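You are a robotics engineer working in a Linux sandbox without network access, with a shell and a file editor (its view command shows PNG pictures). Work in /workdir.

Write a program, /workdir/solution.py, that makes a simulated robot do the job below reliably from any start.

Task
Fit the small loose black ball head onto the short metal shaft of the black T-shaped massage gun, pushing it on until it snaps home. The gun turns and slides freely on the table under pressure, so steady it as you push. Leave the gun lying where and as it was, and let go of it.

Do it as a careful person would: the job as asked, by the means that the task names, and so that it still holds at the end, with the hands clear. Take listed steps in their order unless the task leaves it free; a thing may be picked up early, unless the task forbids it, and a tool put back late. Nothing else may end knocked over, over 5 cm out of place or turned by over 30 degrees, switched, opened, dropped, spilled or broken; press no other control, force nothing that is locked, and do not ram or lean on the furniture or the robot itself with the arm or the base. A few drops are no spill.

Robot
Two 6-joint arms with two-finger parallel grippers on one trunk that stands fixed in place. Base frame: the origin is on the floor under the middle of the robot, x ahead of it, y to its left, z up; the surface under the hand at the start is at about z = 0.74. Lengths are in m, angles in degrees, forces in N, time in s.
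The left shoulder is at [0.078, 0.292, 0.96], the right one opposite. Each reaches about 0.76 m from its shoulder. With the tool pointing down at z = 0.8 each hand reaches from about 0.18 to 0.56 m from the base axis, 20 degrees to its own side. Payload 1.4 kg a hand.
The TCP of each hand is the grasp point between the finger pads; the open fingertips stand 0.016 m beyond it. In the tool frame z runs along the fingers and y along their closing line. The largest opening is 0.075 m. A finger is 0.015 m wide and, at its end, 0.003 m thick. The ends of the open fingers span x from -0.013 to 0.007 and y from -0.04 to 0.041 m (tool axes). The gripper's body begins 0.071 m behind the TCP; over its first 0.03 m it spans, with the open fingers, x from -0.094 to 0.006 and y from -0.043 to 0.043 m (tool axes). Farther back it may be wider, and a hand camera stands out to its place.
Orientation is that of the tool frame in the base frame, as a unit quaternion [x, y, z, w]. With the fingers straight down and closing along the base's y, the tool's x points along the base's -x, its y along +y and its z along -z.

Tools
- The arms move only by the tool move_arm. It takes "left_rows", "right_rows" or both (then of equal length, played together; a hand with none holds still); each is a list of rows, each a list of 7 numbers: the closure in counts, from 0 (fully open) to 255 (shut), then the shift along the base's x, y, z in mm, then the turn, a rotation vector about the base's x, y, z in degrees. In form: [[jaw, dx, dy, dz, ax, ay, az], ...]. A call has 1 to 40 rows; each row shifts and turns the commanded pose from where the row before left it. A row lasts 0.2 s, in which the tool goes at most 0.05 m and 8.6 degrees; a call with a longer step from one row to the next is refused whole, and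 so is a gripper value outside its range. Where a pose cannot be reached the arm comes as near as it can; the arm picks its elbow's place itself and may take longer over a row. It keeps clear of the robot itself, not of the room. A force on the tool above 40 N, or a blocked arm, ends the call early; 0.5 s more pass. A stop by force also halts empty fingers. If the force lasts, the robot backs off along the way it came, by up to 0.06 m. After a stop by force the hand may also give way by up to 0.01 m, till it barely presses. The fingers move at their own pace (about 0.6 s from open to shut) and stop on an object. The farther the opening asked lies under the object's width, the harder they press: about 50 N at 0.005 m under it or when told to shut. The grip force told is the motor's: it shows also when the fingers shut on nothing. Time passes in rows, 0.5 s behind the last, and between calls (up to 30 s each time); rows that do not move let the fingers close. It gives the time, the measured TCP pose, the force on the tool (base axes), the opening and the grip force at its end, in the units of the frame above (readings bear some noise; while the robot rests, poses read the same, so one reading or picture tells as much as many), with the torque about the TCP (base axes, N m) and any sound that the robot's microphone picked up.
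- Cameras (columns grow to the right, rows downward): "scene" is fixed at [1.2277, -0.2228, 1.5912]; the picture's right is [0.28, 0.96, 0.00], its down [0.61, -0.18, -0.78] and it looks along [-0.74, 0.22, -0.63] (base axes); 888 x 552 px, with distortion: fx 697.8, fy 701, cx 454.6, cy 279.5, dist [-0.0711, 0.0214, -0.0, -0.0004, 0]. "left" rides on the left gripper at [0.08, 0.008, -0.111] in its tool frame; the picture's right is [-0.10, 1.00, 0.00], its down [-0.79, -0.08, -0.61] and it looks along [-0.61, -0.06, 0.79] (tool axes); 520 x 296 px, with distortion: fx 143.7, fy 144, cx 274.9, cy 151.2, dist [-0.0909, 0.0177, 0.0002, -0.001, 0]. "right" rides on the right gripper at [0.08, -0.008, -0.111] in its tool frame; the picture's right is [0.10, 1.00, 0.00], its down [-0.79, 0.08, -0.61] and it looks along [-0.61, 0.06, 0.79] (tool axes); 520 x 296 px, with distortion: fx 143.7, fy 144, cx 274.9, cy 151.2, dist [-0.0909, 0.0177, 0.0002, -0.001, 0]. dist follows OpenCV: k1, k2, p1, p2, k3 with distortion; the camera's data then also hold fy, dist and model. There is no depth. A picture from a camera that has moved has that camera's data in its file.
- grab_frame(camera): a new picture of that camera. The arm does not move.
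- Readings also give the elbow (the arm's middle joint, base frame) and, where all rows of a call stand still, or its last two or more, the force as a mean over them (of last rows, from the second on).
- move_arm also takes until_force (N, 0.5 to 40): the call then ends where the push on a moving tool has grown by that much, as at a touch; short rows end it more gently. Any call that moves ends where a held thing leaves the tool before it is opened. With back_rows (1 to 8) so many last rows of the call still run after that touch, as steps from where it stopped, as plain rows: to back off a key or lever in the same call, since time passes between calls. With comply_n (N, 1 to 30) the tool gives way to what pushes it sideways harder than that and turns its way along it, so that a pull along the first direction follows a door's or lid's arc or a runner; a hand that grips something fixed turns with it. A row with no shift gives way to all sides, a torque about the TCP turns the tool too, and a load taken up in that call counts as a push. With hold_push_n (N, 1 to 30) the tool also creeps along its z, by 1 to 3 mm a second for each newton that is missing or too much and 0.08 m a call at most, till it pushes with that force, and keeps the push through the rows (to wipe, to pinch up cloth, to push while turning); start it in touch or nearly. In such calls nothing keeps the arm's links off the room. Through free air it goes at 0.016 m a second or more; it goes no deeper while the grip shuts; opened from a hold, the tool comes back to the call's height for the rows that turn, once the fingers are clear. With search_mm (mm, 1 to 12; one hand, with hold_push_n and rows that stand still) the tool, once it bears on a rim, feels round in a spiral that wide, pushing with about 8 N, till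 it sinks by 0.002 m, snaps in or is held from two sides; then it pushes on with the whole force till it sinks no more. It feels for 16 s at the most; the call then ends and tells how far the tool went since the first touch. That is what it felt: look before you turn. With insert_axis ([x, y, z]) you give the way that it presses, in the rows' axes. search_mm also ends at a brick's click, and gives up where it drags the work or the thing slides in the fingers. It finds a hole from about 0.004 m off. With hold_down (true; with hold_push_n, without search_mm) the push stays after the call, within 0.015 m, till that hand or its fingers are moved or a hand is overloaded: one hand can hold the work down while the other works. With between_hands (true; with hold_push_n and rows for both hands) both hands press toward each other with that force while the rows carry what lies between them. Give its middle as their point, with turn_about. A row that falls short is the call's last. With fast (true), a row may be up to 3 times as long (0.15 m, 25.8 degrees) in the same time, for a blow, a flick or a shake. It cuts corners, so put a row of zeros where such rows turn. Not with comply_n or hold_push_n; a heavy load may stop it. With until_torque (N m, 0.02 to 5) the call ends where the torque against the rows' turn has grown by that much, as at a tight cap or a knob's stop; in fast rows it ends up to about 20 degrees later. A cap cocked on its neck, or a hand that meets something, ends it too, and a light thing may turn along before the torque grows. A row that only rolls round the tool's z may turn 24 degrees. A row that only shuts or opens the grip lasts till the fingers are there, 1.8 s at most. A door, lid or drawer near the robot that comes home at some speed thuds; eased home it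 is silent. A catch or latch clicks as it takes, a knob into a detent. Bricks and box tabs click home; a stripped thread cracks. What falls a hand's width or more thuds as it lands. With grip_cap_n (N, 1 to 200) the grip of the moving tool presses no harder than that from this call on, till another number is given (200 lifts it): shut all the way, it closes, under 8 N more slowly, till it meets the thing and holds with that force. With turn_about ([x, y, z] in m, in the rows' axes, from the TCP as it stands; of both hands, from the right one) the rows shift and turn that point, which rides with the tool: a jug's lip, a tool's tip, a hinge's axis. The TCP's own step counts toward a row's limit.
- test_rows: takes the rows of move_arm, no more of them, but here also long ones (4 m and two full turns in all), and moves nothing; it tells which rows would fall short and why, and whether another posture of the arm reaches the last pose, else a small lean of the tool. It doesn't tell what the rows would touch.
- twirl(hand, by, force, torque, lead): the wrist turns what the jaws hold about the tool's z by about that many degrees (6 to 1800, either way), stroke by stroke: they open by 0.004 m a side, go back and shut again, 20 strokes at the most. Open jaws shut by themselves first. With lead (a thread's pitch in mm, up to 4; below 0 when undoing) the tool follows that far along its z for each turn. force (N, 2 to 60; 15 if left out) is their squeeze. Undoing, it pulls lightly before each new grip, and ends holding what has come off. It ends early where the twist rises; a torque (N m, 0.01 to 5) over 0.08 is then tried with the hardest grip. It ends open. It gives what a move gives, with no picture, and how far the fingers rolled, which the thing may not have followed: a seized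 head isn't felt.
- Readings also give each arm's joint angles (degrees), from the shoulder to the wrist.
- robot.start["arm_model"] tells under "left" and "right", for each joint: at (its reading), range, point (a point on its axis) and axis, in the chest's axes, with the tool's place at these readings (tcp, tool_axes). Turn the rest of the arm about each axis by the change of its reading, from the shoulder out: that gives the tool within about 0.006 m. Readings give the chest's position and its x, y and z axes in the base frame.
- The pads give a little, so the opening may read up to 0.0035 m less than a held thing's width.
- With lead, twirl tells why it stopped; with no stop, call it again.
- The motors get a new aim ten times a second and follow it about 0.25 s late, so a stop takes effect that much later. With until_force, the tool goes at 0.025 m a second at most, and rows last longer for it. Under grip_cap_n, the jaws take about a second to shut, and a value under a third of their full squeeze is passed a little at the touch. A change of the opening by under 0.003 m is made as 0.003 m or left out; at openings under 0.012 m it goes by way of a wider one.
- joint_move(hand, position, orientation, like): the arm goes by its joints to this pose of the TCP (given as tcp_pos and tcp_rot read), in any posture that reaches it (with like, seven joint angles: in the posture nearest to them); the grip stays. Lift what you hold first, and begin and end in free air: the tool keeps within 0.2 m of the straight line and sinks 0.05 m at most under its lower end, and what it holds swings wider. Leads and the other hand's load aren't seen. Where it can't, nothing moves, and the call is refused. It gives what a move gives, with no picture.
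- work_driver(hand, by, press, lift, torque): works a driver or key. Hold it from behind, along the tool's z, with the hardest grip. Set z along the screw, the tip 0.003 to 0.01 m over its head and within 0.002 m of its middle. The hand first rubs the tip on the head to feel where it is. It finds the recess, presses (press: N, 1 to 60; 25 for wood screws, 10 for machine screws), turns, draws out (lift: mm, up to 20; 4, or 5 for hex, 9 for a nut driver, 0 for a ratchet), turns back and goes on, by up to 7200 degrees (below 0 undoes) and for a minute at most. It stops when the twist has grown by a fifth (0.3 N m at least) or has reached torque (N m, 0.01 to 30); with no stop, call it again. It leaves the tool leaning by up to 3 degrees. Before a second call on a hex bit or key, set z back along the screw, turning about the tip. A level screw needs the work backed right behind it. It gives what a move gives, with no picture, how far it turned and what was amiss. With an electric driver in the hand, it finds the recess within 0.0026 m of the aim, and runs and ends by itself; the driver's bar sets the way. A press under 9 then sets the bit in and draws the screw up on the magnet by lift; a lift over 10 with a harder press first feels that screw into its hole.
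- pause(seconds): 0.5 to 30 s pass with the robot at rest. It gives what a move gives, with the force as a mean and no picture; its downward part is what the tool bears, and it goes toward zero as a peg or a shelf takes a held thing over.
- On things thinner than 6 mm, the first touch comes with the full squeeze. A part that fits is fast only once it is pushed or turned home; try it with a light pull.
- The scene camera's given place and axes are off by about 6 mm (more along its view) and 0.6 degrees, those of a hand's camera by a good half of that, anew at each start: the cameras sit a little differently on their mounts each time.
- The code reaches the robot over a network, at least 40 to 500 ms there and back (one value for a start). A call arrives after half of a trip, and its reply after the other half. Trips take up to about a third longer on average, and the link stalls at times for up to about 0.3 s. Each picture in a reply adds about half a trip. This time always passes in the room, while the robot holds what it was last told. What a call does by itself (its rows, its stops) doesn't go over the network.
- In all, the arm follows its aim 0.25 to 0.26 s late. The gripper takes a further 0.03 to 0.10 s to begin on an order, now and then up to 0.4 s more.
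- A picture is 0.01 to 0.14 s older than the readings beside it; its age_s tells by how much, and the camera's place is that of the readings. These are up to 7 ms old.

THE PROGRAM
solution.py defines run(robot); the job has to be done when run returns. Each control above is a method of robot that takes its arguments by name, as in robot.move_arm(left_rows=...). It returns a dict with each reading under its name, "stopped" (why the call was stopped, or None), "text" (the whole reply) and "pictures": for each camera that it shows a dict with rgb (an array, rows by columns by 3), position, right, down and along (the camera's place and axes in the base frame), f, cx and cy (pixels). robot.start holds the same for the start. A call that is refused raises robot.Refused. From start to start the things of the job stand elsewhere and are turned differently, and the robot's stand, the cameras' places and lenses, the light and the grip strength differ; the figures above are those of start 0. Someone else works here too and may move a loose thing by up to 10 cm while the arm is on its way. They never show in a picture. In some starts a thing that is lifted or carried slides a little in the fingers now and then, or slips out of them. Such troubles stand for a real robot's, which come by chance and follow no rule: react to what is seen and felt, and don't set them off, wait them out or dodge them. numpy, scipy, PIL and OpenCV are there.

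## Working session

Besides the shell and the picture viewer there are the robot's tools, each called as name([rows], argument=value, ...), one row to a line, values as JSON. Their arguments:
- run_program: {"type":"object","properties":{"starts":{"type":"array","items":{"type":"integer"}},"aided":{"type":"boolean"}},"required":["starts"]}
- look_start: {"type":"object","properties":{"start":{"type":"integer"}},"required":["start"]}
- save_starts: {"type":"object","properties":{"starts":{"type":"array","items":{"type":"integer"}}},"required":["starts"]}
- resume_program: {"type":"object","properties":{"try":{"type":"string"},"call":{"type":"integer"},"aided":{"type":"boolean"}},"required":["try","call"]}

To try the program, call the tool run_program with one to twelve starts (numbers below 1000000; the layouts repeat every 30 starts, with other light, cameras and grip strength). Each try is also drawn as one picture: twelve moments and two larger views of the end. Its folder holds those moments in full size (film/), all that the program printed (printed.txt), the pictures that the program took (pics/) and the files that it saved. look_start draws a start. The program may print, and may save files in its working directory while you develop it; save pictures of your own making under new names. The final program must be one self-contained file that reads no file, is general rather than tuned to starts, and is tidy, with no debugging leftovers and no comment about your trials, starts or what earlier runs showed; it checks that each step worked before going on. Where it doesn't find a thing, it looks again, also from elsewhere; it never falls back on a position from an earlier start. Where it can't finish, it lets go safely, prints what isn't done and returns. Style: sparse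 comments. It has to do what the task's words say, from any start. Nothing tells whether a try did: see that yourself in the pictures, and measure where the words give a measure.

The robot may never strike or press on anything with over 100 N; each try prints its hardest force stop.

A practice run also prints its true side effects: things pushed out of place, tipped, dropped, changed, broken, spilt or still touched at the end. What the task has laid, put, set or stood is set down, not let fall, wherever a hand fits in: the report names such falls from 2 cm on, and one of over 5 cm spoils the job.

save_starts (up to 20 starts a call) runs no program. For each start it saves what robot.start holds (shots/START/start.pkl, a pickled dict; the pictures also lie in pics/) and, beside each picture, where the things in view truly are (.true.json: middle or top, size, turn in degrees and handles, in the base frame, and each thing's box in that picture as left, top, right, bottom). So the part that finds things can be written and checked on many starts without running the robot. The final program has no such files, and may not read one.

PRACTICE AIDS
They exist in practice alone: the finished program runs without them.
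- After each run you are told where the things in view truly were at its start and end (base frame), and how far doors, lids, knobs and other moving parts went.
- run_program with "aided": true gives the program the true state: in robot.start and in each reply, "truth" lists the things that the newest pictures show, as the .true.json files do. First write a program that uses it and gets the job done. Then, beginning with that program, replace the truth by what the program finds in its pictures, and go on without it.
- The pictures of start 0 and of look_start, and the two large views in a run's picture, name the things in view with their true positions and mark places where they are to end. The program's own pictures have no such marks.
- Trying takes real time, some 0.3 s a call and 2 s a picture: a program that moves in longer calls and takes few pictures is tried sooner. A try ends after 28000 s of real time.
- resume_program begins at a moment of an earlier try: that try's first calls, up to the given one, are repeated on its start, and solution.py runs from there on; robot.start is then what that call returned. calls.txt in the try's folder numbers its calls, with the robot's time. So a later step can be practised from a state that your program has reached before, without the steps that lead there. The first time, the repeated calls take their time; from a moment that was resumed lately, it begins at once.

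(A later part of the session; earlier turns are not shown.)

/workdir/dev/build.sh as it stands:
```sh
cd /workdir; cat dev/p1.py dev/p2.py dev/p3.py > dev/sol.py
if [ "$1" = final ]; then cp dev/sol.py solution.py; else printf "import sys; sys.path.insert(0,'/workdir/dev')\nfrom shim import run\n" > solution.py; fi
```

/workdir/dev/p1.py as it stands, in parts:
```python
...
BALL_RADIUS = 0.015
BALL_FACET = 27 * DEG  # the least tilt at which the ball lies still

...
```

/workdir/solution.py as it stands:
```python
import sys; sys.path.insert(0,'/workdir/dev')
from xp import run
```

run_program(starts=[103,59,100], aided=true)

```text
start 103: the program ran to its end; ended at 179 s after 126 calls; force stops 0; side effects: none; picture: runs/048_start103/film.png
truly, at the start (base frame, m): massage gun middle [0.343, 0.124, 0.76], turned -116.0 degrees; ball head middle [0.37, -0.11, 0.755], turned -90.0 degrees; inner tier steel tube middle [0.567, 0.502, 0.951], turned -164.0 degrees; panel sleeve middle [0.566, 0.506, 0.951], turned -164.0 degrees; mate cup middle [0.558, -0.267, 0.788], turned -90.0 degrees; flat side panel middle [0.615, 0.219, 0.74], its own corners [[0.508, 0.277, 0.74], [0.507, 0.165, 0.74], [0.721, 0.161, 0.74], [0.723, 0.273, 0.74]], 100% lying open; inner tier side panel middle [0.566, 0.506, 0.85], its own corners [[0.55, 0.56, 0.758], [0.582, 0.452, 0.758], [0.582, 0.452, 0.942], [0.55, 0.56, 0.942]], 5% lying open; phone middle [0.647, -0.12, 0.79], turned -130.0 degrees; flask cup middle [0.558, -0.365, 0.972], turned -70.0 degrees; vacuum flask middle [0.558, -0.365, 0.857], turned -70.0 degrees; flat side panel middle [0.676, 0.211, 0.741], its own corners [[0.572, 0.273, 0.741], [0.565, 0.162, 0.741], [0.78, 0.149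, 0.74], [0.787, 0.26, 0.74]], 100% lying open; panel sleeve middle [0.566, 0.506, 0.748], turned -164.0 degrees; middle tier steel tube middle [0.519, 0.667, 0.951], turned -164.0 degrees; panel sleeve middle [0.518, 0.671, 0.951], turned -164.0 degrees; carton lid middle [0.733, -0.188, 0.795], turned to -0.0 degrees (shut 0.0, open 170.0)
truly, at the end (base frame, m): massage gun middle [0.343, 0.124, 0.76], turned -116.0 degrees; ball head middle [0.371, -0.107, 0.754], turned -137.0 degrees; flask cup middle [0.558, -0.365, 0.972], turned -70.0 degrees; mate cup middle [0.558, -0.267, 0.788], turned -90.0 degrees; phone middle [0.647, -0.12, 0.79], turned -130.0 degrees; vacuum flask middle [0.558, -0.365, 0.857], turned -70.0 degrees; carton lid middle [0.733, -0.188, 0.795], turned to -0.0 degrees (shut 0.0, open 170.0); green carton middle [0.733, -0.188, 0.767], turned -129.0 degrees; loose steel tube middle [0.729, 0.004, 0.745], turned -90.0 degrees; loose steel tube middle [0.741, -0.022, 0.745], turned -92.0 degrees; pen middle [0.55, -0.46, 0.745], turned -30.0 degrees; flat side panel middle [0.615, 0.219, 0.74], its own corners [[0.508, 0.277, 0.74], [0.507, 0.165, 0.74], [0.721, 0.161, 0.74], [0.723, 0.273, 0.74]], 100% lying open; black case middle [0.695, -0.366, 0.767], turned -130.0 degrees
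truly, parts that move: carton lid turns from 0 (shut) to 170 (open) degrees: -0 at the start, -0 to -0 on the way, -0 at the end

start 59: the program ran to its end; ended at 143 s after 114 calls; force stops 0; side effects: none; picture: runs/048_start59/film.png
truly, at the start (base frame, m): massage gun middle [0.508, 0.127, 0.76], turned -18.0 degrees; ball head middle [0.42, -0.06, 0.755], turned -90.0 degrees; mate cup middle [0.608, -0.217, 0.788], turned -90.0 degrees; flask cup middle [0.608, -0.315, 0.972], turned -70.0 degrees; vacuum flask middle [0.608, -0.315, 0.857], turned -70.0 degrees; phone middle [0.697, -0.07, 0.79], turned -130.0 degrees
truly, at the end (base frame, m): massage gun middle [0.508, 0.127, 0.76], turned -18.0 degrees; ball head middle [0.422, -0.062, 0.754], turned 180.0 degrees; mate cup middle [0.608, -0.217, 0.788], turned -90.0 degrees; vacuum flask middle [0.608, -0.315, 0.857], turned -70.0 degrees; phone middle [0.697, -0.07, 0.79], turned -130.0 degrees; flask cup middle [0.608, -0.315, 0.972], turned -70.0 degrees; parts tray middle [0.52, -0.57, 0.757], turned -10.0 degrees; carton lid middle [0.783, -0.138, 0.795], turned to -0.0 degrees (shut 0.0, open 170.0); green carton middle [0.783, -0.138, 0.767], turned -130.0 degrees; loose steel tube middle [0.779, 0.053, 0.745], turned -90.0 degrees; loose steel tube middle [0.791, 0.028, 0.745], turned -92.0 degrees; black case middle [0.745, -0.316, 0.767], turned -130.0 degrees; flat side panel middle [0.665, 0.269, 0.74], its own corners [[0.559, 0.327, 0.74], [0.557, 0.215, 0.74], [0.772, 0.211, 0.74], [0.774, 0.323, 0.74]], 100% lying open; loose steel tube middle [0.825, 0.008, 0.745], turned -92.0 degrees; loose steel tube middle [0.82, 0.04, 0.745], turned -92.0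 degrees; flat side panel middle [0.726, 0.261, 0.741], its own corners [[0.622, 0.323, 0.741], [0.615, 0.212, 0.741], [0.83, 0.198, 0.74], [0.837, 0.31, 0.74]], 100% lying open
truly, parts that move: carton lid turns from 0 (shut) to 170 (open) degrees: -0 at the start, -0 to -0 on the way, -0 at the end

start 100: the program ran to its end; ended at 177 s after 130 calls; force stops 0; side effects: none; picture: runs/048_start100/film.png
truly, at the start (base frame, m): massage gun middle [0.412, 0.183, 0.76], turned 13.0 degrees; ball head middle [0.37, -0.06, 0.755], turned -90.0 degrees; inner tier steel tube middle [0.567, 0.552, 0.951], turned -164.0 degrees; panel sleeve middle [0.566, 0.556, 0.951], turned -164.0 degrees; inner tier side panel middle [0.566, 0.556, 0.85], its own corners [[0.55, 0.61, 0.758], [0.582, 0.502, 0.758], [0.582, 0.502, 0.942], [0.55, 0.61, 0.942]], 5% lying open; flat side panel middle [0.615, 0.269, 0.74], its own corners [[0.509, 0.327, 0.74], [0.507, 0.215, 0.74], [0.722, 0.211, 0.74], [0.724, 0.323, 0.74]], 100% lying open; panel sleeve middle [0.566, 0.556, 0.748], turned -164.0 degrees; flat side panel middle [0.676, 0.261, 0.741], its own corners [[0.572, 0.323, 0.741], [0.565, 0.212, 0.741], [0.78, 0.198, 0.74], [0.787, 0.31, 0.74]], 100% lying open; mate cup middle [0.558, -0.217, 0.788], turned -90.0 degrees; phone middle [0.647, -0.07, 0.79], turned -130.0 degrees; flask cup middle [0.558, -0.315, 0.972], turned -70.0 degrees; vacuum flask middle [0.558, -0.315, 0.857], turned -70.0 degrees; middle tier steel tube middle [0.519, 0.717, 0.951], turned -164.0 degrees; panel sleeve middle [0.518, 0.721, 0.951], turned -164.0 degrees; middle tier side panel middle [0.518, 0.721, 0.85], its own corners [[0.502, 0.775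, 0.758], [0.534, 0.667, 0.758], [0.534, 0.667, 0.942], [0.502, 0.775, 0.942]], 6% lying open
truly, at the end (base frame, m): massage gun middle [0.412, 0.183, 0.76], turned 13.0 degrees; ball head middle [0.37, -0.055, 0.754], turned -91.0 degrees; flask cup middle [0.558, -0.315, 0.972], turned -70.0 degrees; mate cup middle [0.558, -0.217, 0.788], turned -90.0 degrees; phone middle [0.647, -0.07, 0.79], turned -130.0 degrees; vacuum flask middle [0.558, -0.315, 0.857], turned -70.0 degrees; pen middle [0.55, -0.41, 0.745], turned -30.0 degrees; loose steel tube middle [0.729, 0.053, 0.745], turned -90.0 degrees; carton lid middle [0.733, -0.138, 0.795], turned to -0.0 degrees (shut 0.0, open 170.0); green carton middle [0.733, -0.138, 0.767], turned -130.0 degrees; loose steel tube middle [0.741, 0.028, 0.745], turned -92.0 degrees; flat side panel middle [0.615, 0.269, 0.74], its own corners [[0.509, 0.327, 0.74], [0.507, 0.215, 0.74], [0.722, 0.211, 0.74], [0.724, 0.323, 0.74]], 100% lying open; loose steel tube middle [0.77, 0.04, 0.745], turned -92.0 degrees; parts tray middle [0.47, -0.57, 0.757], turned -10.0 degrees; black case middle [0.695, -0.316, 0.767], turned -130.0 degrees; flat side panel middle [0.676, 0.261, 0.741], its own corners [[0.572, 0.323, 0.741], [0.565, 0.212, 0.741], [0.78, 0.198, 0.74], [0.787, 0.31, 0.74]], 100% lying open
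truly, parts that move: carton lid turns from 0 (shut) to 170 (open) degrees: -0 at the start, -0 to -0 on the way, -0 at the end
```

```bash
cd /workdir; for s in 103 59 100; do echo == $s; grep -E '^# (plan|put|rel| no)|^ +[0-9]+ .* g(2|3[0-5]|45)|!!' runs/048_start$s/log.txt | sed -E 's/ +/ /g; s/ move//; s/ p\[[^]]*\]//' | cut -c1-110 | awk '{k=$0; sub(/.* t/,"",k); g=$0; sub(/.* g/,"",g); sub(/ .*/,"",g); if (g!=pg || /^#/) {if (prev!~/^#/ && !pp) print prev; print; pp=1} else pp=0; prev=$0; pg=g}' | head -34; done
```

```text
== 103

# plan 1.71 carrier left hold [-60. -45.] 90/-30/0 fit 156/15/0 pick 60/15/0 1.2s
 33 53.6 l1 F[-4.5 5.4 0.1] g25.1 true[152.5 79.8 -5. ] t0 
 34 55.5 l5 F[ 0. -1.1 -3.2] g25.1 true[ 150.7 76.7 43. ] t2 
# put_ball_back
 37 60.3 l8 F[ 2.3 -6.4 -0.6] g25.1 true[ 140.4 75. 41. ] t26 
 44 71.8 l4 F[ 2.4 -5.5 2.2] g25.1 true[148.9 80.3 -7. ] t27 
 45 73.3 l1 F[ 0.3 -0.1 0.5] g35.1 true[148.5 83.5 -7. ] t17 
# release_ball
 46 74.6 l1 F[ 0. 0.6 0.1] g45.1 true[148.5 83.5 -7. ] t17 
 47 76.2 l4 F[-1.3 3.4 -1.4] g45.1 true[149.8 80.8 -7. ] t27 
# plan 1.64 carrier left hold [-60. -45.] 90/-30/0 fit 156/15/0 pick 20/-12/-0 1.0s
 73 108.3 l1 F[-0.5 -0.8 0.6] g25.0 true[149.8 80.8 -7. ] t27 
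 74 110.2 l5 F[-0.4 0.2 -2.6] g25.0 true[ 147.1 77.2 39. ] t27 
# put_ball_back
 76 112.5 l2 F[ 1.1 -3.8 -0.6] g25.0 true[ 143.9 74.6 40. ] t27 
 80 119.0 l4 F[-0.6 0.5 1.8] g25.0 true[148.9 80.3 -7. ] t27 
 81 120.3 l1 F[-0.6 0.5 1.1] g34.8 true[148.9 80.3 -7. ] t27 
# release_ball
# plan 1.63 carrier left hold [-60. -45.] 90/-30/0 fit 156/15/0 pick 20/-12/-0 1.2s
 112 159.7 l1 F[-2.3 3.7 0.4] g24.8 true[148. 79.9 -6. ] t27 
 113 161.6 l5 F[-2.4 4.3 -2.4] g24.8 true[ 145.3 76.3 41. ] t27 
# put_ball_back
 115 163.8 l2 F[ 3.1 -5.8 -1.1] g24.8 true[ 143.9 74.6 42. ] t27 
 121 173.7 l4 F[-1.5 1.5 1.2] g24.8 true[148.9 80.3 -6. ] t26 
 122 174.9 l1 F[-1.2 1.4 1.3] g35.7 true[150.2 79.9 -7. ] t27 
# release_ball
== 59

# plan 3.54 carrier right hold [-60.8 -70.5] 269/5/-8 fit 162/-30/0 pick 320/-30/0 slide[ -36 -45 -160] 3.1s
 27 39.2 r1 F[-1.5 -1.6 0.7] g25.3 true[ -71. -251.7 -6. ] t2 
 28 40.8 r5 F[ 2.5 3.3 -3.8] g25.3 true[ -72.9 -255.5 44. ] t1 
# put_ball_back
 30 47.0 r25 F[-5.3 -2.3 -1.1] g25.3 true[ -73.2 -260.9 59. ] t25 
 35 53.8 r4 F[-3. -2.2 1.1] g25.3 true[ -69.7 -252.4 -6. ] t27 
 36 54.7 r1 F[-2.8 -2.5 0.9] g35.2 true[ -70.7 -255.8 -7. ] t31 
# release_ball
 37 55.7 r1 F[-3.4 -2.8 0.9] g45.2 true[ -70.4 -256.8 -7. ] t32 
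 38 57.1 r4 F[-10. -5.2 -0.1] g45.2 true[ -70.4 -256.8 -7. ] t32 
# plan 3.48 carrier left hold [-60.8 -74.2] 264/45/-6 fit 174/5/0 pick 160/32/-1 slide[-67 -88 40] 1.9s
 43 62.7 r8 F[ 6. -0.3 -2. ] g45.2 true[ -70.4 -256.8 -7. ] t32 
 56 77.2 l1 F[-0.6 0.9 1.5] g25.0 true[ -70.4 -256.8 -7. ] t32 
 57 78.8 l5 F[-0.8 2. -3. ] g25.0 true[ -75.7 -253.3 37. ] t31 
# put_ball_back
 59 83.1 l16 F[-5.2 3.6 0.6] g25.0 true[ -77.6 -257.1 58. ] t28 
 62 87.0 l4 F[ 4.4 -2.6 1.6] g25.0 true[ -70.7 -255.8 -7. ] t27 
 63 88.2 l1 F[ 0.2 -0. 0.1] g35.0 true[ -70.4 -256.8 -7. ] t25 
# release_ball
 64 89.2 l1 F[-0.1 0.1 -0.2] g45.0 true[ -70.4 -256.8 -7. ] t25 
 65 90.5 l4 F[ 0.7 -2.5 -2. ] g45.0 true[ -70.4 -256.8 -7. ] t25 
# plan 3.54 carrier left hold [-60.8 -74.2] 264/45/-6 fit 174/5/0 pick 240/-22/0 slide[-68 -88 40] 2.4s
 102 130.4 l1 F[-2.7 1.6 1.1] g25.0 true[ -70.4 -256.8 -7. ] t25 
 103 132.0 l5 F[-0.7 0.7 -3.1] g25.0 true[ -74.8 -256.1 38. ] t25 
# put_ball_back
 105 133.7 l2 F[ 4.2 -2.6 -1.9] g25.0 true[ -79.8 -256.7 47. ] t27 
 109 139.0 l4 F[ 0.1 0.2 1.8] g25.0 true[ -70.3 -253.6 -7. ] t24 
 110 139.9 l1 F[-4.7 2.7 1.8] g35.0 true[ -70.3 -253.6 -7. ] t25 
# release_ball
 111 141.3 l1 F[ 0.7 -0.1 -0.1] g45.0 true[ -70.3 -253.6 -7. ] t25 
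== 100

# plan 2.25 carrier left hold [-96.9 -0. ] 180/40/0 fit 180/-20/0 pick 220/-20/0 slide[ 0 0 60] 1.6s
 23 36.2 l1 F[ 1.4 -0.2 0.2] g24.8 true[-141.6 -274.3 -6. ] t2 
 24 37.9 l5 F[ 2.1 -0.4 -3. ] g24.8 true[-144.8 -270.5 42. ] t3 
# put_ball_back
 26 44.1 l24 F[ 1.8 -3.1 -1.4] g24.8 true[-141. -267.3 44. ] t27 
 33 54.6 l4 F[ 3. -3.4 4.4] g24.8 true[-138.2 -273.1 -6. ] t27 
 34 56.1 l1 F[-0.2 -0.1 0.1] g34.9 true[-140.9 -271.4 -7. ] t27 
# release_ball
 35 57.2 l1 F[ 0.2 -0.2 0.1] g45.0 true[-140.9 -271.4 -7. ] t27 
 36 58.8 l4 F[ 2.6 -3.2 -1.3] g45.0 true[-141.4 -269.2 -7. ] t35 
# plan 2.75 carrier left hold [-96. -0.8] 184/30/7 fit 186/-30/0 pick 60/-3/-0 slide[ 0 0 60] 1.9s
 76 108.9 l1 F[-0.5 0.7 -0.2] g24.8 true[-141.4 -269.2 -6. ] t34 
 77 110.6 l5 F[-1.4 3.5 -2.8] g24.8 true[-142.7 -265.9 42. ] t33 
# put_ball_back
 79 116.9 l24 F[ 6.9 -6.4 -0.7] g24.8 true[-145.1 -267.4 47. ] t34 
 83 122.7 l4 F[ 0.5 0.2 0.6] g24.8 true[-140.5 -269.5 -5. ] t35 
 84 123.6 l1 F[ 0.5 0.4 0.7] g35.6 true[-139.5 -269.7 -7. ] t35 
# release_ball
# plan 2.28 carrier left hold [-96. -0.8] 184/30/7 fit 186/-30/0 pick 220/-3/0 slide[ 0 0 60] 0.8s
 118 163.0 l1 F[ 0.5 -0.6 0.6] g24.8 true[-139.5 -269.7 -7. ] t36 
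 119 164.7 l5 F[-4.1 3.4 -2.3] g24.8 true[-142.5 -264.9 41. ] t36 
# put_ball_back
 121 166.3 l2 F[-1.4 0.4 -1.7] g24.8 true[-144.9 -266.4 44. ] t36 
 125 172.2 l5 F[-2.4 2.4 2.3] g24.8 true[-140.5 -269.5 -7. ] t36 
 126 173.4 l1 F[-0.3 0.4 0.7] g35.6 true[-140.5 -269.5 -7. ] t35 
# release_ball
```

```bash
cd /workdir/dev; sed -i 's/BALL_FACET = 27 \* DEG  # the least tilt at which the ball lies still/BALL_REST_TILT = 30 * DEG  # set down upright, the ball would topple to an unknown side/' p1.py; sed -i 's/BALL_FACET/BALL_REST_TILT/' p2.py; cd ..; bash dev/build.sh
```

```text
(no output)
```

run_program(starts=[103,59,105,106,107,108,109,110], aided=true)

```text
start 103: the program ran to its end; ended at 758 s after 528 calls; force stops 0; side effects: massage gun was pushed out of place; picture: runs/049_start103/film.png
truly, at the start (base frame, m): massage gun middle [0.343, 0.124, 0.76], turned -116.0 degrees; ball head middle [0.37, -0.11, 0.755], turned -90.0 degrees; inner tier steel tube middle [0.567, 0.502, 0.951], turned -164.0 degrees; panel sleeve middle [0.566, 0.506, 0.951], turned -164.0 degrees; mate cup middle [0.558, -0.267, 0.788], turned -90.0 degrees; flat side panel middle [0.615, 0.219, 0.74], its own corners [[0.508, 0.277, 0.74], [0.507, 0.165, 0.74], [0.721, 0.161, 0.74], [0.723, 0.273, 0.74]], 100% lying open; inner tier side panel middle [0.566, 0.506, 0.85], its own corners [[0.55, 0.56, 0.758], [0.582, 0.452, 0.758], [0.582, 0.452, 0.942], [0.55, 0.56, 0.942]], 5% lying open; phone middle [0.647, -0.12, 0.79], turned -130.0 degrees; flask cup middle [0.558, -0.365, 0.972], turned -70.0 degrees; vacuum flask middle [0.558, -0.365, 0.857], turned -70.0 degrees; flat side panel middle [0.676, 0.211, 0.741], its own corners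 [[0.572, 0.273, 0.741], [0.565, 0.162, 0.741], [0.78, 0.149, 0.74], [0.787, 0.26, 0.74]], 100% lying open; panel sleeve middle [0.566, 0.506, 0.748], turned -164.0 degrees; middle tier steel tube middle [0.519, 0.667, 0.951], turned -164.0 degrees; panel sleeve middle [0.518, 0.671, 0.951], turned -164.0 degrees; carton lid middle [0.733, -0.188, 0.795], turned to -0.0 degrees (shut 0.0, open 170.0)
truly, at the end (base frame, m): massage gun middle [0.407, 0.097, 0.76], turned -77.0 degrees; ball head middle [0.47, 0.036, 0.761], turned -35.0 degrees; flat side panel middle [0.615, 0.219, 0.74], its own corners [[0.508, 0.277, 0.74], [0.507, 0.165, 0.74], [0.721, 0.161, 0.74], [0.723, 0.273, 0.74]], 100% lying open; flat side panel middle [0.676, 0.211, 0.741], its own corners [[0.572, 0.273, 0.741], [0.565, 0.162, 0.741], [0.78, 0.149, 0.74], [0.787, 0.26, 0.74]], 100% lying open; phone middle [0.647, -0.12, 0.79], turned -130.0 degrees; loose steel tube middle [0.729, 0.004, 0.745], turned -90.0 degrees; loose steel tube middle [0.741, -0.022, 0.745], turned -92.0 degrees; loose steel tube middle [0.77, -0.01, 0.745], turned -92.0 degrees; loose steel tube middle [0.775, -0.042, 0.745], turned -92.0 degrees; mate cup middle [0.558, -0.267, 0.788], turned -90.0 degrees; panel sleeve middle [0.566, 0.506, 0.951], turned -164.0 degrees; carton lid middle [0.733, -0.188, 0.795], turned to -0.0 degrees (shut 0.0, open 170.0); inner tier side panel middle [0.566, 0.506, 0.85], its own corners [[0.55, 0.56, 0.758], [0.582, 0.452, 0.758], [0.582, 0.452, 0.942], [0.55, 0.56, 0.942]], 5% lying open; green carton middle [0.733, -0.188, 0.767], turned -129.0 degrees
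truly, parts that move: carton lid turns from 0 (shut) to 170 (open) degrees: -0 at the start, -0 to -0 on the way, -0 at the end
Not done: the gun is not back in place (the gun could not be slid that far).

start 59: the program ran to its end; ended at 111 s after 84 calls; force stops 0; side effects: none; picture: runs/049_start59/film.png
truly, at the start (base frame, m): massage gun middle [0.508, 0.127, 0.76], turned -18.0 degrees; ball head middle [0.42, -0.06, 0.755], turned -90.0 degrees; mate cup middle [0.608, -0.217, 0.788], turned -90.0 degrees; flask cup middle [0.608, -0.315, 0.972], turned -70.0 degrees; vacuum flask middle [0.608, -0.315, 0.857], turned -70.0 degrees; phone middle [0.697, -0.07, 0.79], turned -130.0 degrees
truly, at the end (base frame, m): massage gun middle [0.507, 0.129, 0.76], turned -18.0 degrees; ball head middle [0.593, 0.15, 0.761], turned 90.0 degrees; flat side panel middle [0.665, 0.269, 0.74], its own corners [[0.559, 0.327, 0.74], [0.557, 0.215, 0.74], [0.772, 0.211, 0.74], [0.774, 0.323, 0.74]], 100% lying open; phone middle [0.697, -0.07, 0.79], turned -130.0 degrees; flat side panel middle [0.726, 0.261, 0.741], its own corners [[0.622, 0.323, 0.741], [0.615, 0.212, 0.741], [0.83, 0.198, 0.74], [0.837, 0.31, 0.74]], 100% lying open; loose steel tube middle [0.779, 0.053, 0.745], turned -90.0 degrees; loose steel tube middle [0.791, 0.028, 0.745], turned -92.0 degrees; mate cup middle [0.608, -0.217, 0.788], turned -90.0 degrees; loose steel tube middle [0.82, 0.04, 0.745], turned -92.0 degrees; loose steel tube middle [0.825, 0.008, 0.745], turned -92.0 degrees; carton lid middle [0.783, -0.138, 0.795], turned to -0.0 degrees (shut 0.0, open 170.0); green carton middle [0.783, -0.138, 0.767], turned -130.0 degrees;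 vacuum flask middle [0.608, -0.315, 0.857], turned -70.0 degrees
truly, parts that move: carton lid turns from 0 (shut) to 170 (open) degrees: -0 at the start, -0 to -0 on the way, -0 at the end

start 105: the program ran to its end; ended at 106 s after 70 calls; force stops 0; side effects: none; picture: runs/049_start105/film.png
truly, at the start (base frame, m): massage gun middle [0.331, 0.058, 0.76], turned -55.0 degrees; ball head middle [0.37, -0.06, 0.755], turned -90.0 degrees; mate cup middle [0.558, -0.217, 0.788], turned -90.0 degrees; flask cup middle [0.558, -0.315, 0.972], turned -70.0 degrees; vacuum flask middle [0.558, -0.315, 0.857], turned -70.0 degrees; phone middle [0.647, -0.07, 0.79], turned -130.0 degrees; pen middle [0.55, -0.41, 0.745], turned -30.0 degrees; carton lid middle [0.733, -0.138, 0.795], turned to -0.0 degrees (shut 0.0, open 170.0); flat side panel middle [0.615, 0.269, 0.74], its own corners [[0.508, 0.327, 0.74], [0.507, 0.215, 0.74], [0.721, 0.211, 0.74], [0.723, 0.323, 0.74]], 100% lying open
truly, at the end (base frame, m): massage gun middle [0.331, 0.059, 0.76], turned -55.0 degrees; ball head middle [0.412, 0.025, 0.761], turned -92.0 degrees; mate cup middle [0.558, -0.217, 0.788], turned -90.0 degrees; phone middle [0.647, -0.07, 0.79], turned -130.0 degrees; vacuum flask middle [0.558, -0.315, 0.857], turned -70.0 degrees; flask cup middle [0.558, -0.315, 0.972], turned -70.0 degrees; carton lid middle [0.733, -0.138, 0.795], turned to -0.0 degrees (shut 0.0, open 170.0); green carton middle [0.733, -0.138, 0.767], turned -129.0 degrees; loose steel tube middle [0.729, 0.054, 0.745], turned -90.0 degrees; loose steel tube middle [0.741, 0.028, 0.745], turned -92.0 degrees; pen middle [0.55, -0.41, 0.745], turned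 -30.0 degrees; black case middle [0.695, -0.316, 0.767], turned -130.0 degrees; loose steel tube middle [0.775, 0.008, 0.745], turned -92.0 degrees; flat side panel middle [0.615, 0.269, 0.74], its own corners [[0.508, 0.327, 0.74], [0.507, 0.215, 0.74], [0.721, 0.211, 0.74], [0.723, 0.323, 0.74]], 100% lying open; loose steel tube middle [0.77, 0.04, 0.745], turned -92.0 degrees; instruction leaflet middle [0.796, -0.236, 0.794], its own corners [[0.831, -0.109, 0.804], [0.678, -0.294, 0.806], [0.763, -0.363, 0.8], [0.913, -0.177, 0.779]], 100% lying open
truly, parts that move: carton lid turns from 0 (shut) to 170 (open) degrees: -0 at the start, -0 to -0 on the way, -0 at the end

start 106: the program ran to its end; ended at 95 s after 73 calls; force stops 0; side effects: none; picture: runs/049_start106/film.png
truly, at the start (base frame, m): massage gun middle [0.4, 0.205, 0.76], turned 122.0 degrees; ball head middle [0.37, -0.06, 0.755], turned -90.0 degrees; mate cup middle [0.558, -0.217, 0.788], turned -90.0 degrees; flask cup middle [0.558, -0.315, 0.972], turned -70.0 degrees; vacuum flask middle [0.558, -0.315, 0.857], turned -70.0 degrees; phone middle [0.647, -0.07, 0.79], turned -130.0 degrees; panel sleeve middle [0.566, 0.556, 0.951], turned -164.0 degrees; flat side panel middle [0.615, 0.269, 0.74], its own corners [[0.509, 0.327, 0.74], [0.507, 0.215, 0.74], [0.722, 0.211, 0.74], [0.724, 0.323, 0.74]], 100% lying open; inner tier side panel middle [0.566, 0.556, 0.85], its own corners [[0.55, 0.61, 0.758], [0.582, 0.502, 0.758], [0.582, 0.502, 0.942], [0.55, 0.61, 0.942]], 5% lying open
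truly, at the end (base frame, m): massage gun middle [0.401, 0.205, 0.76], turned 121.0 degrees; ball head middle [0.322, 0.245, 0.761], turned -38.0 degrees; flat side panel middle [0.615, 0.269, 0.74], its own corners [[0.509, 0.327, 0.74], [0.507, 0.215, 0.74], [0.722, 0.211, 0.74], [0.724, 0.323, 0.74]], 100% lying open; flat side panel middle [0.676, 0.261, 0.741], its own corners [[0.572, 0.323, 0.741], [0.565, 0.212, 0.741], [0.78, 0.198, 0.74], [0.787, 0.31, 0.74]], 100% lying open; phone middle [0.647, -0.07, 0.79], turned -130.0 degrees; loose steel tube middle [0.729, 0.053, 0.745], turned -90.0 degrees; loose steel tube middle [0.741, 0.028, 0.745], turned -92.0 degrees; loose steel tube middle [0.77, 0.04, 0.745], turned -92.0 degrees; loose steel tube middle [0.775, 0.008, 0.745], turned -92.0 degrees; mate cup middle [0.558, -0.217, 0.788], turned -90.0 degrees; inner tier steel tube middle [0.567, 0.552, 0.951], turned -164.0 degrees; panel sleeve middle [0.566, 0.556, 0.951], turned -164.0 degrees; inner tier side panel middle [0.566, 0.556, 0.85], its own corners [[0.55, 0.61, 0.758], [0.582, 0.502, 0.758], [0.582, 0.502, 0.942], [0.55, 0.61, 0.942]], 5% lying open; carton lid middle [0.733, -0.138, 0.795], turned to -0.0 degrees (shut 0.0, open 170.0); green carton middle [0.733, -0.138, 0.767], turned -130.0 degrees; panel sleeve middle [0.566, 0.556, 0.748], turned -164.0 degrees
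truly, parts that move: carton lid turns from 0 (shut) to 170 (open) degrees: -0 at the start, -0 to -0 on the way, -0 at the end

start 107: the program ran to its end; ended at 135 s after 97 calls; force stops 0; side effects: none; picture: runs/049_start107/film.png
truly, at the start (base frame, m): massage gun middle [0.399, 0.15, 0.76], turned 2.0 degrees; ball head middle [0.47, -0.06, 0.755], turned -90.0 degrees; mate cup middle [0.658, -0.217, 0.788], turned -90.0 degrees; flat side panel middle [0.715, 0.269, 0.74], its own corners [[0.608, 0.327, 0.74], [0.607, 0.215, 0.74], [0.821, 0.211, 0.74], [0.823, 0.323, 0.74]], 100% lying open
truly, at the end (base frame, m): massage gun middle [0.396, 0.148, 0.76], turned 0.0 degrees; ball head middle [0.47, 0.195, 0.76], turned 130.0 degrees; flat side panel middle [0.715, 0.269, 0.74], its own corners [[0.608, 0.327, 0.74], [0.607, 0.215, 0.74], [0.821, 0.211, 0.74], [0.823, 0.323, 0.74]], 100% lying open
truly, parts that move: carton lid turns from 0 (shut) to 170 (open) degrees: -0 at the start, -0 to -0 on the way, -0 at the end

start 108: the program ran to its end; ended at 143 s after 118 calls; force stops 0; side effects: none; picture: runs/049_start108/film.png
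truly, at the start (base frame, m): massage gun middle [0.547, 0.091, 0.76], turned 128.0 degrees; ball head middle [0.47, -0.06, 0.755], turned -90.0 degrees; flask cup middle [0.658, -0.315, 0.972], turned -70.0 degrees; mate cup middle [0.658, -0.217, 0.788], turned -90.0 degrees; vacuum flask middle [0.658, -0.315, 0.857], turned -70.0 degrees
truly, at the end (base frame, m): massage gun middle [0.547, 0.089, 0.76], turned 128.0 degrees; ball head middle [0.464, 0.12, 0.761], turned 163.0 degrees; flat side panel middle [0.715, 0.269, 0.74], its own corners [[0.609, 0.327, 0.74], [0.607, 0.215, 0.74], [0.822, 0.211, 0.74], [0.824, 0.323, 0.74]], 100% lying open; phone middle [0.747, -0.07, 0.79], turned -130.0 degrees; flat side panel middle [0.776, 0.261, 0.741], its own corners [[0.672, 0.323, 0.741], [0.665, 0.212, 0.741], [0.88, 0.198, 0.74], [0.887, 0.31, 0.74]], 100% lying open; mate cup middle [0.658, -0.217, 0.788], turned -90.0 degrees; loose steel tube middle [0.829, 0.053, 0.745], turned -90.0 degrees; loose steel tube middle [0.841, 0.028, 0.745], turned -92.0 degrees; carton lid middle [0.833, -0.138, 0.795], turned to -0.0 degrees (shut 0.0, open 170.0); vacuum flask middle [0.658, -0.315, 0.857], turned -70.0 degrees; loose steel tube middle [0.87, 0.04, 0.745], turned -92.0 degrees; flask cup middle [0.658, -0.315, 0.972], turned -70.0 degrees; green carton middle [0.833, -0.138, 0.767], turned -130.0 degrees; loose steel tube middle [0.875, 0.008, 0.745], turned -92.0 degrees; inner tier side panel middle [0.666, 0.556, 0.85], its own corners [[0.65, 0.61, 0.758], [0.682, 0.502, 0.758], [0.682, 0.502, 0.942], [0.65, 0.61, 0.942]], 5% lying open; inner tier steel tube middle [0.667, 0.552, 0.748], turned -164.0 degrees
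truly, parts that move: carton lid turns from 0 (shut) to 170 (open) degrees: -0 at the start, -0 to -0 on the way, -0 at the end

start 109: the program ran to its end; ended at 111 s after 82 calls; force stops 0; side effects: none; picture: runs/049_start109/film.png
truly, at the start (base frame, m): massage gun middle [0.443, 0.149, 0.76], turned 139.0 degrees; ball head middle [0.47, -0.06, 0.755], turned -90.0 degrees; flat side panel middle [0.715, 0.269, 0.74], its own corners [[0.609, 0.327, 0.74], [0.607, 0.215, 0.74], [0.822, 0.211, 0.74], [0.824, 0.323, 0.74]], 100% lying open
truly, at the end (base frame, m): massage gun middle [0.444, 0.151, 0.76], turned 139.0 degrees; ball head middle [0.357, 0.164, 0.761], turned -83.0 degrees; flat side panel middle [0.715, 0.269, 0.74], its own corners [[0.609, 0.327, 0.74], [0.607, 0.215, 0.74], [0.822, 0.211, 0.74], [0.824, 0.323, 0.74]], 100% lying open; phone middle [0.747, -0.07, 0.79], turned -130.0 degrees; flat side panel middle [0.776, 0.261, 0.741], its own corners [[0.672, 0.323, 0.741], [0.665, 0.212, 0.741], [0.88, 0.198, 0.74], [0.887, 0.31, 0.74]], 100% lying open; loose steel tube middle [0.829, 0.053, 0.745], turned -90.0 degrees; mate cup middle [0.658, -0.217, 0.788], turned -90.0 degrees; loose steel tube middle [0.841, 0.028, 0.745], turned -92.0 degrees
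truly, parts that move: carton lid turns from 0 (shut) to 170 (open) degrees: -0 at the start, -0 to -0 on the way, -0 at the end

start 110: the program ran to its end; ended at 115 s after 76 calls; force stops 0; side effects: none; picture: runs/049_start110/film.png
truly, at the start (base frame, m): massage gun middle [0.404, 0.072, 0.76], turned 46.0 degrees; ball head middle [0.47, -0.11, 0.755], turned -90.0 degrees; mate cup middle [0.658, -0.267, 0.788], turned -90.0 degrees; flat side panel middle [0.715, 0.219, 0.74], its own corners [[0.609, 0.277, 0.74], [0.607, 0.165, 0.74], [0.822, 0.161, 0.74], [0.824, 0.273, 0.74]], 100% lying open; flask cup middle [0.658, -0.365, 0.972], turned -70.0 degrees; vacuum flask middle [0.658, -0.365, 0.857], turned -70.0 degrees; inner tier steel tube middle [0.667, 0.502, 0.951], turned -164.0 degrees; panel sleeve middle [0.666, 0.506, 0.951], turned -164.0 degrees
truly, at the end (base frame, m): massage gun middle [0.457, 0.02, 0.76], turned 48.0 degrees; ball head middle [0.472, 0.107, 0.761], turned -168.0 degrees; flat side panel middle [0.715, 0.219, 0.74], its own corners [[0.609, 0.277, 0.74], [0.607, 0.165, 0.74], [0.822, 0.161, 0.74], [0.824, 0.273, 0.74]], 100% lying open; phone middle [0.747, -0.12, 0.79], turned -130.0 degrees; mate cup middle [0.658, -0.267, 0.788], turned -90.0 degrees; flat side panel middle [0.776, 0.211, 0.741], its own corners [[0.672, 0.273, 0.741], [0.665, 0.162, 0.741], [0.88, 0.148, 0.74], [0.887, 0.26, 0.74]], 100% lying open
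truly, parts that move: carton lid turns from 0 (shut) to 170 (open) degrees: -0 at the start, -0 to -0 on the way, -0 at the end
```

```bash
cd /workdir; python dev/sum.py 049 | cut -c1-220 | head -40
```

```text
59 3.45 left [-60.8 -74.2] 264/45/-6 fit 174/5/0 slide[-68 -90 40] np3 err[0.9 0.5 3.2] tilt2/2 tries1 SNAP@b [0.7 0. regrips0 dist 0mm/0 gun 2mm/0 top3 84 109.2 (([29.3, -0.5, 0. ]), 1) HOME
103 10.83 left [-60. -74.2] 270/45/0 fit 180/6/0 slide[0 0 20] np8 err[0.9 -0.1 -0.8] tilt22/1 tries8 SNAP@press 7 17 regrips1 dist 52mm/-2 gun 70mm/41 top4 528 757.7 (([27.6, 0.7, 0. ]), 1) HOME
      ## trouble in  fit_ball the left arm did not get through
      ## trouble in  fit_ball the ball does not go onto the shaft
      ## trouble in  leave_gun the gun could not be slid that far
      ## trouble in  leave_gun the gun could not be slid that far
      ## trouble in  leave_gun the gun could not be slid that far
105 1.35 right [-60.8 -42.5] 89/-5/8 fit 165/-23/2 np2 err[0.8 0.4 -1.1] tilt2/1 tries1 SNAP@b [0.7 0. regrips0 dist 0mm/0 gun 1mm/0 top0 70 103.5 (([28.3, -0.2, 0. ]), 1) HOME
106 0.75 left [-61.7 -39.1] 98/30/14 fit 163/-28/-1 np2 err[0.4 0.7 0.3] tilt1/1 tries1 SNAP@b [0.7 0. regrips0 dist 0mm/0 gun 1mm/-1 top0 73 92.8 (([29. , 0.1, 0. ]), 1) HOME
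107 1.39 right [-60.8 -42.5] 89/-5/8 fit 182/-23/-1 np3 err[0.3 0.7 -0.6] tilt0/1 tries1 SNAP@b [0.7 0. regrips0 dist 0mm/0 gun 4mm/-2 top0 97 132.8 (([28., 0., -1.]), 1) HOME
         38  71.0 mo !!', {'right hand out of reach, approached as far as the arm can': "row 24 (row 24: the arm would meet the robot's body; short by 0.005 m and 1.0 degrees)"})
      ## trouble in  fit_ball the right arm did not get through
         40  72.8 mo !!', {'right hand out of reach, approached as far as the arm can': "row 1 (row 1: the arm would meet the robot's body; short by 0.015 m and 0.0 degrees)"})
      ## trouble in  leave_gun the right arm did not get through
108 1.71 left [-60.8 -38.2] 95/40/6 fit 146/-28/1 np3 err[0.5 0.3 0.5] tilt1/1 tries1 SNAP@press 7 17 regrips1 dist 0mm/0 gun 2mm/0 top0 118 141.6 (([29.5, -0.7, 0. ]), 1) HOME
109 1.41 right [-60. -42.] 90/-0/0 fit 187/-27/-1 slide[-3 -41 20] np2 err[0. 1.3 -0.2] tilt1/1 tries1 SNAP@b [0.7 0. regrips0 dist 0mm/0 gun 2mm/0 top1 82 108.6 (([28.2, 0.3, 0. ]), 1) HOME
110 2.09 right [-60.8 -41.5] 91/5/8 fit 174/-24/-1 slide[-16 31 120] np3 err[0.9 -0.8 0.1] tilt1/1 tries1 SNAP@b [0.7 0. regrips0 dist 75mm/2 gun 4mm/0 top1 76 112.9 (([28.7, 0.1, 0. ]), 1) HOME
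```

```bash
cd /workdir; grep -nE '^#|!!' runs/049_start103/log.txt | grep -vE 'bring_ball|press|# locate' | sed -E 's/ +/ /g' | cut -c1-220 | head -70
```

```text
4:# survey
10:# take_both
11:# fetch_ball
16:# plan 1.69 carrier left hold [-60. -45.] 90/-30/0 fit 156/15/0 pick 60/15/0 6.9s
17:# close_in left ball [-1. 0. 8.5] [ 2. 0.7 1.6]
43:# plan 1.58 carrier left hold [-60. -45.] 90/-30/0 fit 156/15/0 pick 60/15/0 1.5s
44:# close_in right gun [ 0. 0. 6.] [ 2.5 1.5 2.5]
51:# no plan
52:# plan 2.99 carrier left hold [-58.3 -44.9] 98/-30/-14 fit 156/5/0 pick 20/-25/0 2.1s
53:# put_ball_back
63:# release_ball
68:# fetch_ball
73:# plan 2.96 carrier left hold [-58.3 -44.9] 98/-30/-14 fit 156/5/0 pick 20/-25/0 2.8s
74:# close_in left ball [-1. 0. 8.5] [ 2. 0.7 1.6]
124:# plan 2.31 carrier left hold [-58.3 -60.9] 98/-30/-14 fit 162/6/0 pick 60/6/0 0.4s
125:# close_in right gun [ 0. 0. 6.] [ 2.5 1.5 2.5]
145:# slide_gun 0.012
146:# fit_ball
147:## trouble in fit_ball the left arm did not get through
148:# back_off
150:# leave_gun
151:# slide_gun 0.005
152:# step_aside left
156:# step_aside left
160:# step_aside left
164:# release_gun
166:# step_aside left
168:# clear_hands
169:# step_aside left
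170:# step_aside right
174:# take_both
177:# plan 8.17 carrier left hold [-58.3 -92.1] 281/45/11 fit 192/6/0 pick 60/6/0 slide[ 19 -57 20] 0.9s
178:# plan 3.76 carrier right hold [-60.8 -72.5] 267/25/-7 fit 216/-30/0 pick 200/-0/0 slide[ 0 0 20] 3.0s
179:# close_in right gun [ 0. 0. 6.] [ 2.5 1.5 2.5]
197:# slide_gun 0.012
198:# step_aside left
202:# step_aside left
206:# fit_ball
214:# seek_shaft
371:## trouble in seek_shaft the ball does not go onto the shaft
372:## trouble in fit_ball the ball does not go onto the shaft
373:# back_off
375:# leave_gun
376:# slide_gun 0.005
377:## trouble in slide_gun the gun could not be slid that far
378:# release_gun
380:# step_aside left
383:## trouble in leave_gun the gun could not be slid that far
384:# back_off
388:# take_both
391:# plan 10.83 carrier left hold [-60. -74.2] 270/45/0 fit 180/6/0 pick 60/6/0 slide[ 0 0 20] 2.0s
392:# close_in right gun [ 0. 0. 6.] [ 2.5 1.5 2.5]
404:# slide_gun 0.012
405:# step_aside left
409:# fit_ball
417:# seek_shaft
576:# regrip_ball
622: 499 714.6 move l5 p[ 468.2 37.2 765.5] F[ 2. -6.4 16.1] g27.6 r5 p[ 375.9 106.1 765.9] F[-0.2 4.8 9.5] g36.5 true[28.4 -0.5 0. ] t2 ('!!', {'heard': 'snap'})
625:# release_ball
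630:# leave_gun
631:# slide_gun 0.005
632:## trouble in slide_gun the gun could not be slid that far
633:# release_gun
635:# step_aside left
638:## trouble in leave_gun the gun could not be slid that far
639:# back_off
644:# leave_gun
645:# close_in right gun [ 0. 0. 6.] [ 2.5 1.5 2.5]
657:# slide_gun 0.005
658:## trouble in slide_gun the gun could not be slid that far
```

```bash
cd /workdir; grep -nE '^#|!!|^ +(3[6-9]|4[0-6]) ' runs/049_start107/log.txt | grep -vE 'bring_ball|press|# locate' | sed -E 's/ +/ /g' | cut -c1-250 | head -40
```

```text
4:# survey
10:# take_both
11:# fetch_ball
16:# plan 2.11 carrier right hold [-60.8 -42.5] 89/-5/8 fit 180/-25/0 pick 320/-25/0 slide[ 37 -108 160] 5.2s
17:# close_in right ball [-1. 0. 8.5] [ 2. 0.7 1.6]
37:# plan 2.11 carrier right hold [-60.8 -42. ] 90/-0/8 fit 182/-23/-1 pick 320/-23/-1 slide[ 38 -108 160] 0.7s
38:# close_in left gun [ 0. 0. 6.] [ 2.5 1.5 2.5]
48:# slide_gun 0.012
49:# step_aside right
53:# fit_ball
54: 38 71.0 move r29 p[ 284.2 0.3 815.3] F[-0.4 -3.3 0.3] g25.0 true[ 49.4 62.2 46. ] t1 ('!!', {'right hand out of reach, approached as far as the arm can': "row 24 (row 24: the arm would meet the robot's body; short by 0.005 m and 1.0 degrees)"})
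55:## trouble in fit_ball the right arm did not get through
56:# back_off
57: 39 71.8 move r1 p[283.4 -1.9 815.8] F[ 0.3 -1.9 -0.1] g25.0 true[ 49.7 64.4 46. ] t2 
58:# leave_gun
59:# slide_gun 0.005
60:# step_aside right
61: 40 72.8 move r7 p[282.7 -3.6 816.1] F[ 0.5 -2. -1.3] g25.0 true[ 49.9 66.7 46. ] t2 ('!!', {'right hand out of reach, approached as far as the arm can': "row 1 (row 1: the arm would meet the robot's body; short by 0.015 m and 0.0 degrees)"})
62:## trouble in step_aside the right arm did not get through
63:## trouble in slide_gun the right arm did not get through
64:# release_gun
65: 41 73.9 move l1 p[ 431.4 61.4 764.9] F[ 1.9 -1.1 0.5] g65.5 true[ 49.9 66.7 46. ] t2 
66:# step_aside right
67: 42 75.6 move r5 p[321.6 -38. 855. ] F[ 0.2 -1.5 -1.8] g25.0 true[ 3.9 85. 86. ] t3 
68: 43 77.5 move l5 p[ 428.3 63.1 811.8] F[-0.6 0.3 -2.5] g65.5 true[ 3.9 85. 86. ] t3 
69:## trouble in leave_gun the right arm did not get through
70:# back_off
71: 44 78.4 move l1 p[ 428.4 62.8 812.7] F[ 2.5 -1.3 -1.8] g74.5 true[ 3.9 85. 86. ] t3 
72: 45 79.2 move l1 p[ 427.1 63.6 818.5] F[ 0.5 -0.3 -2.8] g74.5 true[ 3.9 85. 86. ] t3 
73: 46 80.1 move r1 p[321.9 -37.9 855.4] F[-0.5 0.2 -2.4] g25.0 true[ 3.9 85. 86. ] t3 
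74:# take_both
77:# plan 1.39 carrier right hold [-60.8 -42.5] 89/-5/8 fit 182/-23/-1 pick 320/-23/-1 1.8s
78:# close_in left gun [ 0. 0. 6.] [ 2.5 1.5 2.5]
89:# slide_gun 0.012
90:# fit_ball
99:# seek_shaft
107: 70 107.0 move r4 p[ 328.6 49.4 769.8] F[-0.2 0.7 2.3] g27.7 true[ 28.3 0.3 0. ] t1 ('!!', {'heard': 'snap'})
113:# release_ball
118:# leave_gun
119:# slide_gun 0.005
```

```bash
cd /workdir; sed -n '44,50p;124,176p' runs/049_start103/log.txt | sed -E 's/ +/ /g; s/ move//' | cut -c1-210; grep -n "would meet\|out of reach" runs/0[34]*/log.txt | sed -E 's/ +/ /g' | cut -c1-60,130-330 | head -20
```

```text
# close_in right gun [ 0. 0. 6.] [ 2.5 1.5 2.5]
 32 58.5 l24 p[ 420.1 232.7 971.1] F[ 3.5 -0.9 0.8] g25.0 true[-175.5 -25.6 203. ] t1 
 33 65.0 r28 p[ 343.5 137.5 828. ] F[-2.6 -8.9 0.5] g75.0 true[-127.5 -45. 203. ] t1 
L 34 right sh c8 g69/84 r57/57 est[-126.4 -41.2 200.7] true[-127.5 -45. 203. ] tilt1/1 dg[-3.3 2.6 0. ]-0.2 db[-3.2 1.5 -3. ]
 35 67.4 r1 p[ 344.1 137.4 828.4] F[-2.8 -7.2 0.6] g75.0 true[-127.5 -45. 203. ] t1 
# locate gun
L 36 scene sh c1 g43/50 est[-129. -41.6 200.8] true[-127.5 -45. 203. ] tilt1/1 dg[-4.4 0.8 -0.1]-0.2 db[-3.2 2. -3. ]
# plan 2.31 carrier left hold [-58.3 -60.9] 98/-30/-14 fit 162/6/0 pick 60/6/0 0.4s
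# close_in right gun [ 0. 0. 6.] [ 2.5 1.5 2.5]
 100 176.3 l29 p[ 418.1 337.7 974.4] F[ 4. -1.7 0. ] g25.0 true[-222.8 -98. 203. ] t40 
 101 181.8 r23 p[ 366.9 181.5 829.7] F[-1.4 -4.5 -0.2] g75.0 true[-222.8 -98. 203. ] t40 
L 102 right sh c2 g85/100 r93/100 est[-223.7 -96.1 201.5] true[-222.8 -98. 203. ] tilt40/1 dg[-3.7 0.5 0.8]-0.1 db[-3.2 3.3 -3.9]
 103 184.3 r4 p[ 372.1 178.1 834.8] F[-2.7 -8.8 0.3] g75.0 true[-222.8 -98. 203. ] t40 
L 104 right sh c0 g79/100 r89/100 est[-223.8 -96.2 201.5] true[-222.8 -98. 203. ] tilt40/1 dg[-3.8 0.4 0.8]-0.1 db[-3.4 3.3 -3.9]
 105 187.4 r6 p[ 373.1 179.3 810.4] F[-0.4 0.5 2.2] g75.0 true[-222.8 -98. 203. ] t40 
L 106 right sh c1 g80/100 r80/100 est[-223.8 -96.4 201.5] true[-222.8 -98. 203. ] tilt40/1 dg[-3.9 0.4 0.8]-0.1 db[-3.5 3.3 -4. ]
 107 190.5 r6 p[ 371.6 176.8 776.1] F[-1.8 -5.4 3.3] g75.0 true[-222.8 -98. 203. ] t40 
 108 192.2 r4 p[ 371.6 176.9 776.2] F[-0.5 3.1 2.7] g75.0 true[-222.8 -98. 203. ] t40 
 109 193.8 r4 p[ 371.5 177. 776.1] F[-1.8 -2. 3. ] g75.0 true[-222.8 -98. 203. ] t40 
 110 195.5 r4 p[ 371.6 177. 776.1] F[-1.3 0.9 3.6] g75.0 true[-223.7 -98.4 203. ] t40 
 111 197.2 r4 p[ 371.7 177.1 776.1] F[-1.6 -0.2 3.4] g75.0 true[-223.7 -98.4 203. ] t40 
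L 112 right sh c1 g67/100 r80/100 est[-223.6 -97. 201.5] true[-223.7 -98.4 203. ] tilt40/1 dg[-3.9 0.5 0.8]-0.1 db[-3.9 2.5 -3.9]
 113 199.9 r4 p[ 371.5 177.3 776.2] F[-1.4 1.7 3.4] g75.0 true[-223.7 -98.4 203. ] t40 
 114 201.6 r4 p[ 371.4 177.5 776.1] F[-0.9 4.7 3.7] g75.0 true[-223.7 -98.4 203. ] t40 
 115 203.3 r4 p[ 371.7 178.4 776. ] F[-1.6 2. 3.8] g75.0 true[-223.7 -98.4 203. ] t40 
L 116 right sh c2 g66/100 r80/100 est[-223.6 -97.1 201.6] true[-223.7 -98.4 203. ] tilt40/1 dg[-3.9 0.5 0.8]-0.1 db[-4. 2.6 -3.9]
 117 206.1 r1 p[ 371.3 180.8 773.1] F[-2. -1.6 3.3] g36.5 true[-226. -77.5 203. ] t40 
L 118 right sh c11 g47/72 est[-229.4 -74.1 201. ] true[-226. -77.5 203. ] tilt40/1 dg[-4.7 -1.7 0.9]-0.2 db[-4.1 2.7 -3.9]
# slide_gun 0.012
# fit_ball
## trouble in fit_ball the left arm did not get through
# back_off
 119 208.2 l1 p[ 417.1 338.3 974.4] F[ 1.8 -0.6 0.1] g25.0 true[-226. -77.5 203. ] t40 
# leave_gun
# slide_gun 0.005
# step_aside left
 120 209.6 r3 p[ 376.8 186.1 774.3] F[-2.7 -6.7 3.6] g36.5 true[-216.5 -97.9 202. ] t40 
L 121 right sh c3 g47/73 est[-220.4 -90.3 201.5] true[-216.5 -97.9 202. ] tilt40/1 dg[-4.8 -0.4 -0.4]0.1 db[-4.2 2.7 -3.9]
L 122 scene sh c1 g30/40 est[-220.1 -89.5 201.2] true[-216. -98.8 202. ] tilt40/1 dg[-2.9 0.9 -1. ]0.6 db[-3.3 2.7 -3.9]
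# step_aside left
 123 212.7 r2 p[ 375.5 182.9 774. ] F[-0.7 -3.3 2.2] g36.5 true[-219.1 -102.8 202. ] t40 
L 124 right sh c2 g47/72 est[-221.2 -96.4 200.8] true[-219.1 -102.8 202. ] tilt40/3 dg[-5.6 1.6 -0.3]-0.7 db[-3.4 2.7 -3.9]
L 125 scene sh c4 g28/41 est[-225.7 -95.5 198.6] true[-219.1 -102.8 202. ] tilt40/3 dg[-4.3 0.4 -1.4]0.1 db[-3.5 2.7 -3.9]
# step_aside left
 126 215.5 r2 p[ 371.9 180.4 774.4] F[ 3.8 7.4 0.7] g36.5 true[-221.7 -105.5 202. ] t40 
L 127 right sh c1 g48/72 est[-226.9 -95.9 199.7] true[-221.7 -105.5 202. ] tilt40/3 dg[-4.6 1.4 -0.9]0.8 db[-3.5 2.7 -3.9]
L 128 scene sh c4 g31/43 est[-228.8 -97.1 198.8] true[-221.7 -105.5 202. ] tilt40/3 dg[-3.6 0.3 -1.6]0.9 db[-3.5 2.6 -3.9]
# release_gun
 129 218.3 r1 p[ 373.9 186.8 778.2] F[ 3.6 6.9 0.9] g65.3 true[-221.7 -105.5 203. ] t40 
# step_aside left
 130 220.2 r5 p[ 365. 173.6 812.6] F[ 0.3 -0.5 -1.6] g65.5 true[-221.7 -105.5 203. ] t40 
# clear_hands
# step_aside left
# step_aside right
 131 221.9 r4 p[ 340.2 129.4 846.1] F[ 0.9 6.4 0. ] g65.5 true[-221.7 -105.5 203. ] t40 
# locate gun
L 132 scene sh c0 g45/54 est[-225.2 -100.2 201.2] true[-221.7 -105.5 203. ] tilt40/1 dg[-4.1 0.2 -0.1]0.5 db[-3.7 2.6 -3.8]
# take_both
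# locate gun
L 133 scene sh c0 g44/54 est[-225.4 -100.2 201.1] true[-221.7 -105.5 203. ] tilt40/1 dg[-4.1 0.2 -0.3]0.5 db[-3.7 2.6 -3.8]
runs/031_start18/log.txt:182: 155 118.0 move l6 p[ 482.6 93.7] g36.6 true[ 25.4 3.2 10. ] t4 ('!!', {'left hand out of reach, approached as far as the arm can': 'row 2 (row 2: the arm would meet the other arm; short by 0.004 m and 1.0 degrees)', 'stops so far':
runs/042_start43/log.txt:71: 55 61.1 move l3 p[ 350.7 19.2 7d out of reach, approached as far as the arm can': 'row 3 (row 3: the arm would meet the other arm; short by 0.003 m and 0.0 degrees)'})
runs/042_start43/log.txt:88: 63 66.5 move l3 p[ 352.2 17.3 7d out of reach, approached as far as the arm can': 'row 3 (row 3: the arm would meet the other arm; short by 0.008 m and 0.0 degrees)'})
runs/049_start107/log.txt:54: 38 71.0 move r29 p[ 284.2 0.3  hand out of reach, approached as far as the arm can': "row 24 (row 24: the arm would meet the robot's body; short by 0.005 m and 1.0 degrees)"})
runs/049_start107/log.txt:61: 40 72.8 move r7 p[282.7 -3.6 8hand out of reach, approached as far as the arm can': "row 1 (row 1: the arm would meet the robot's body; short by 0.015 m and 0.0 degrees)"})
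```

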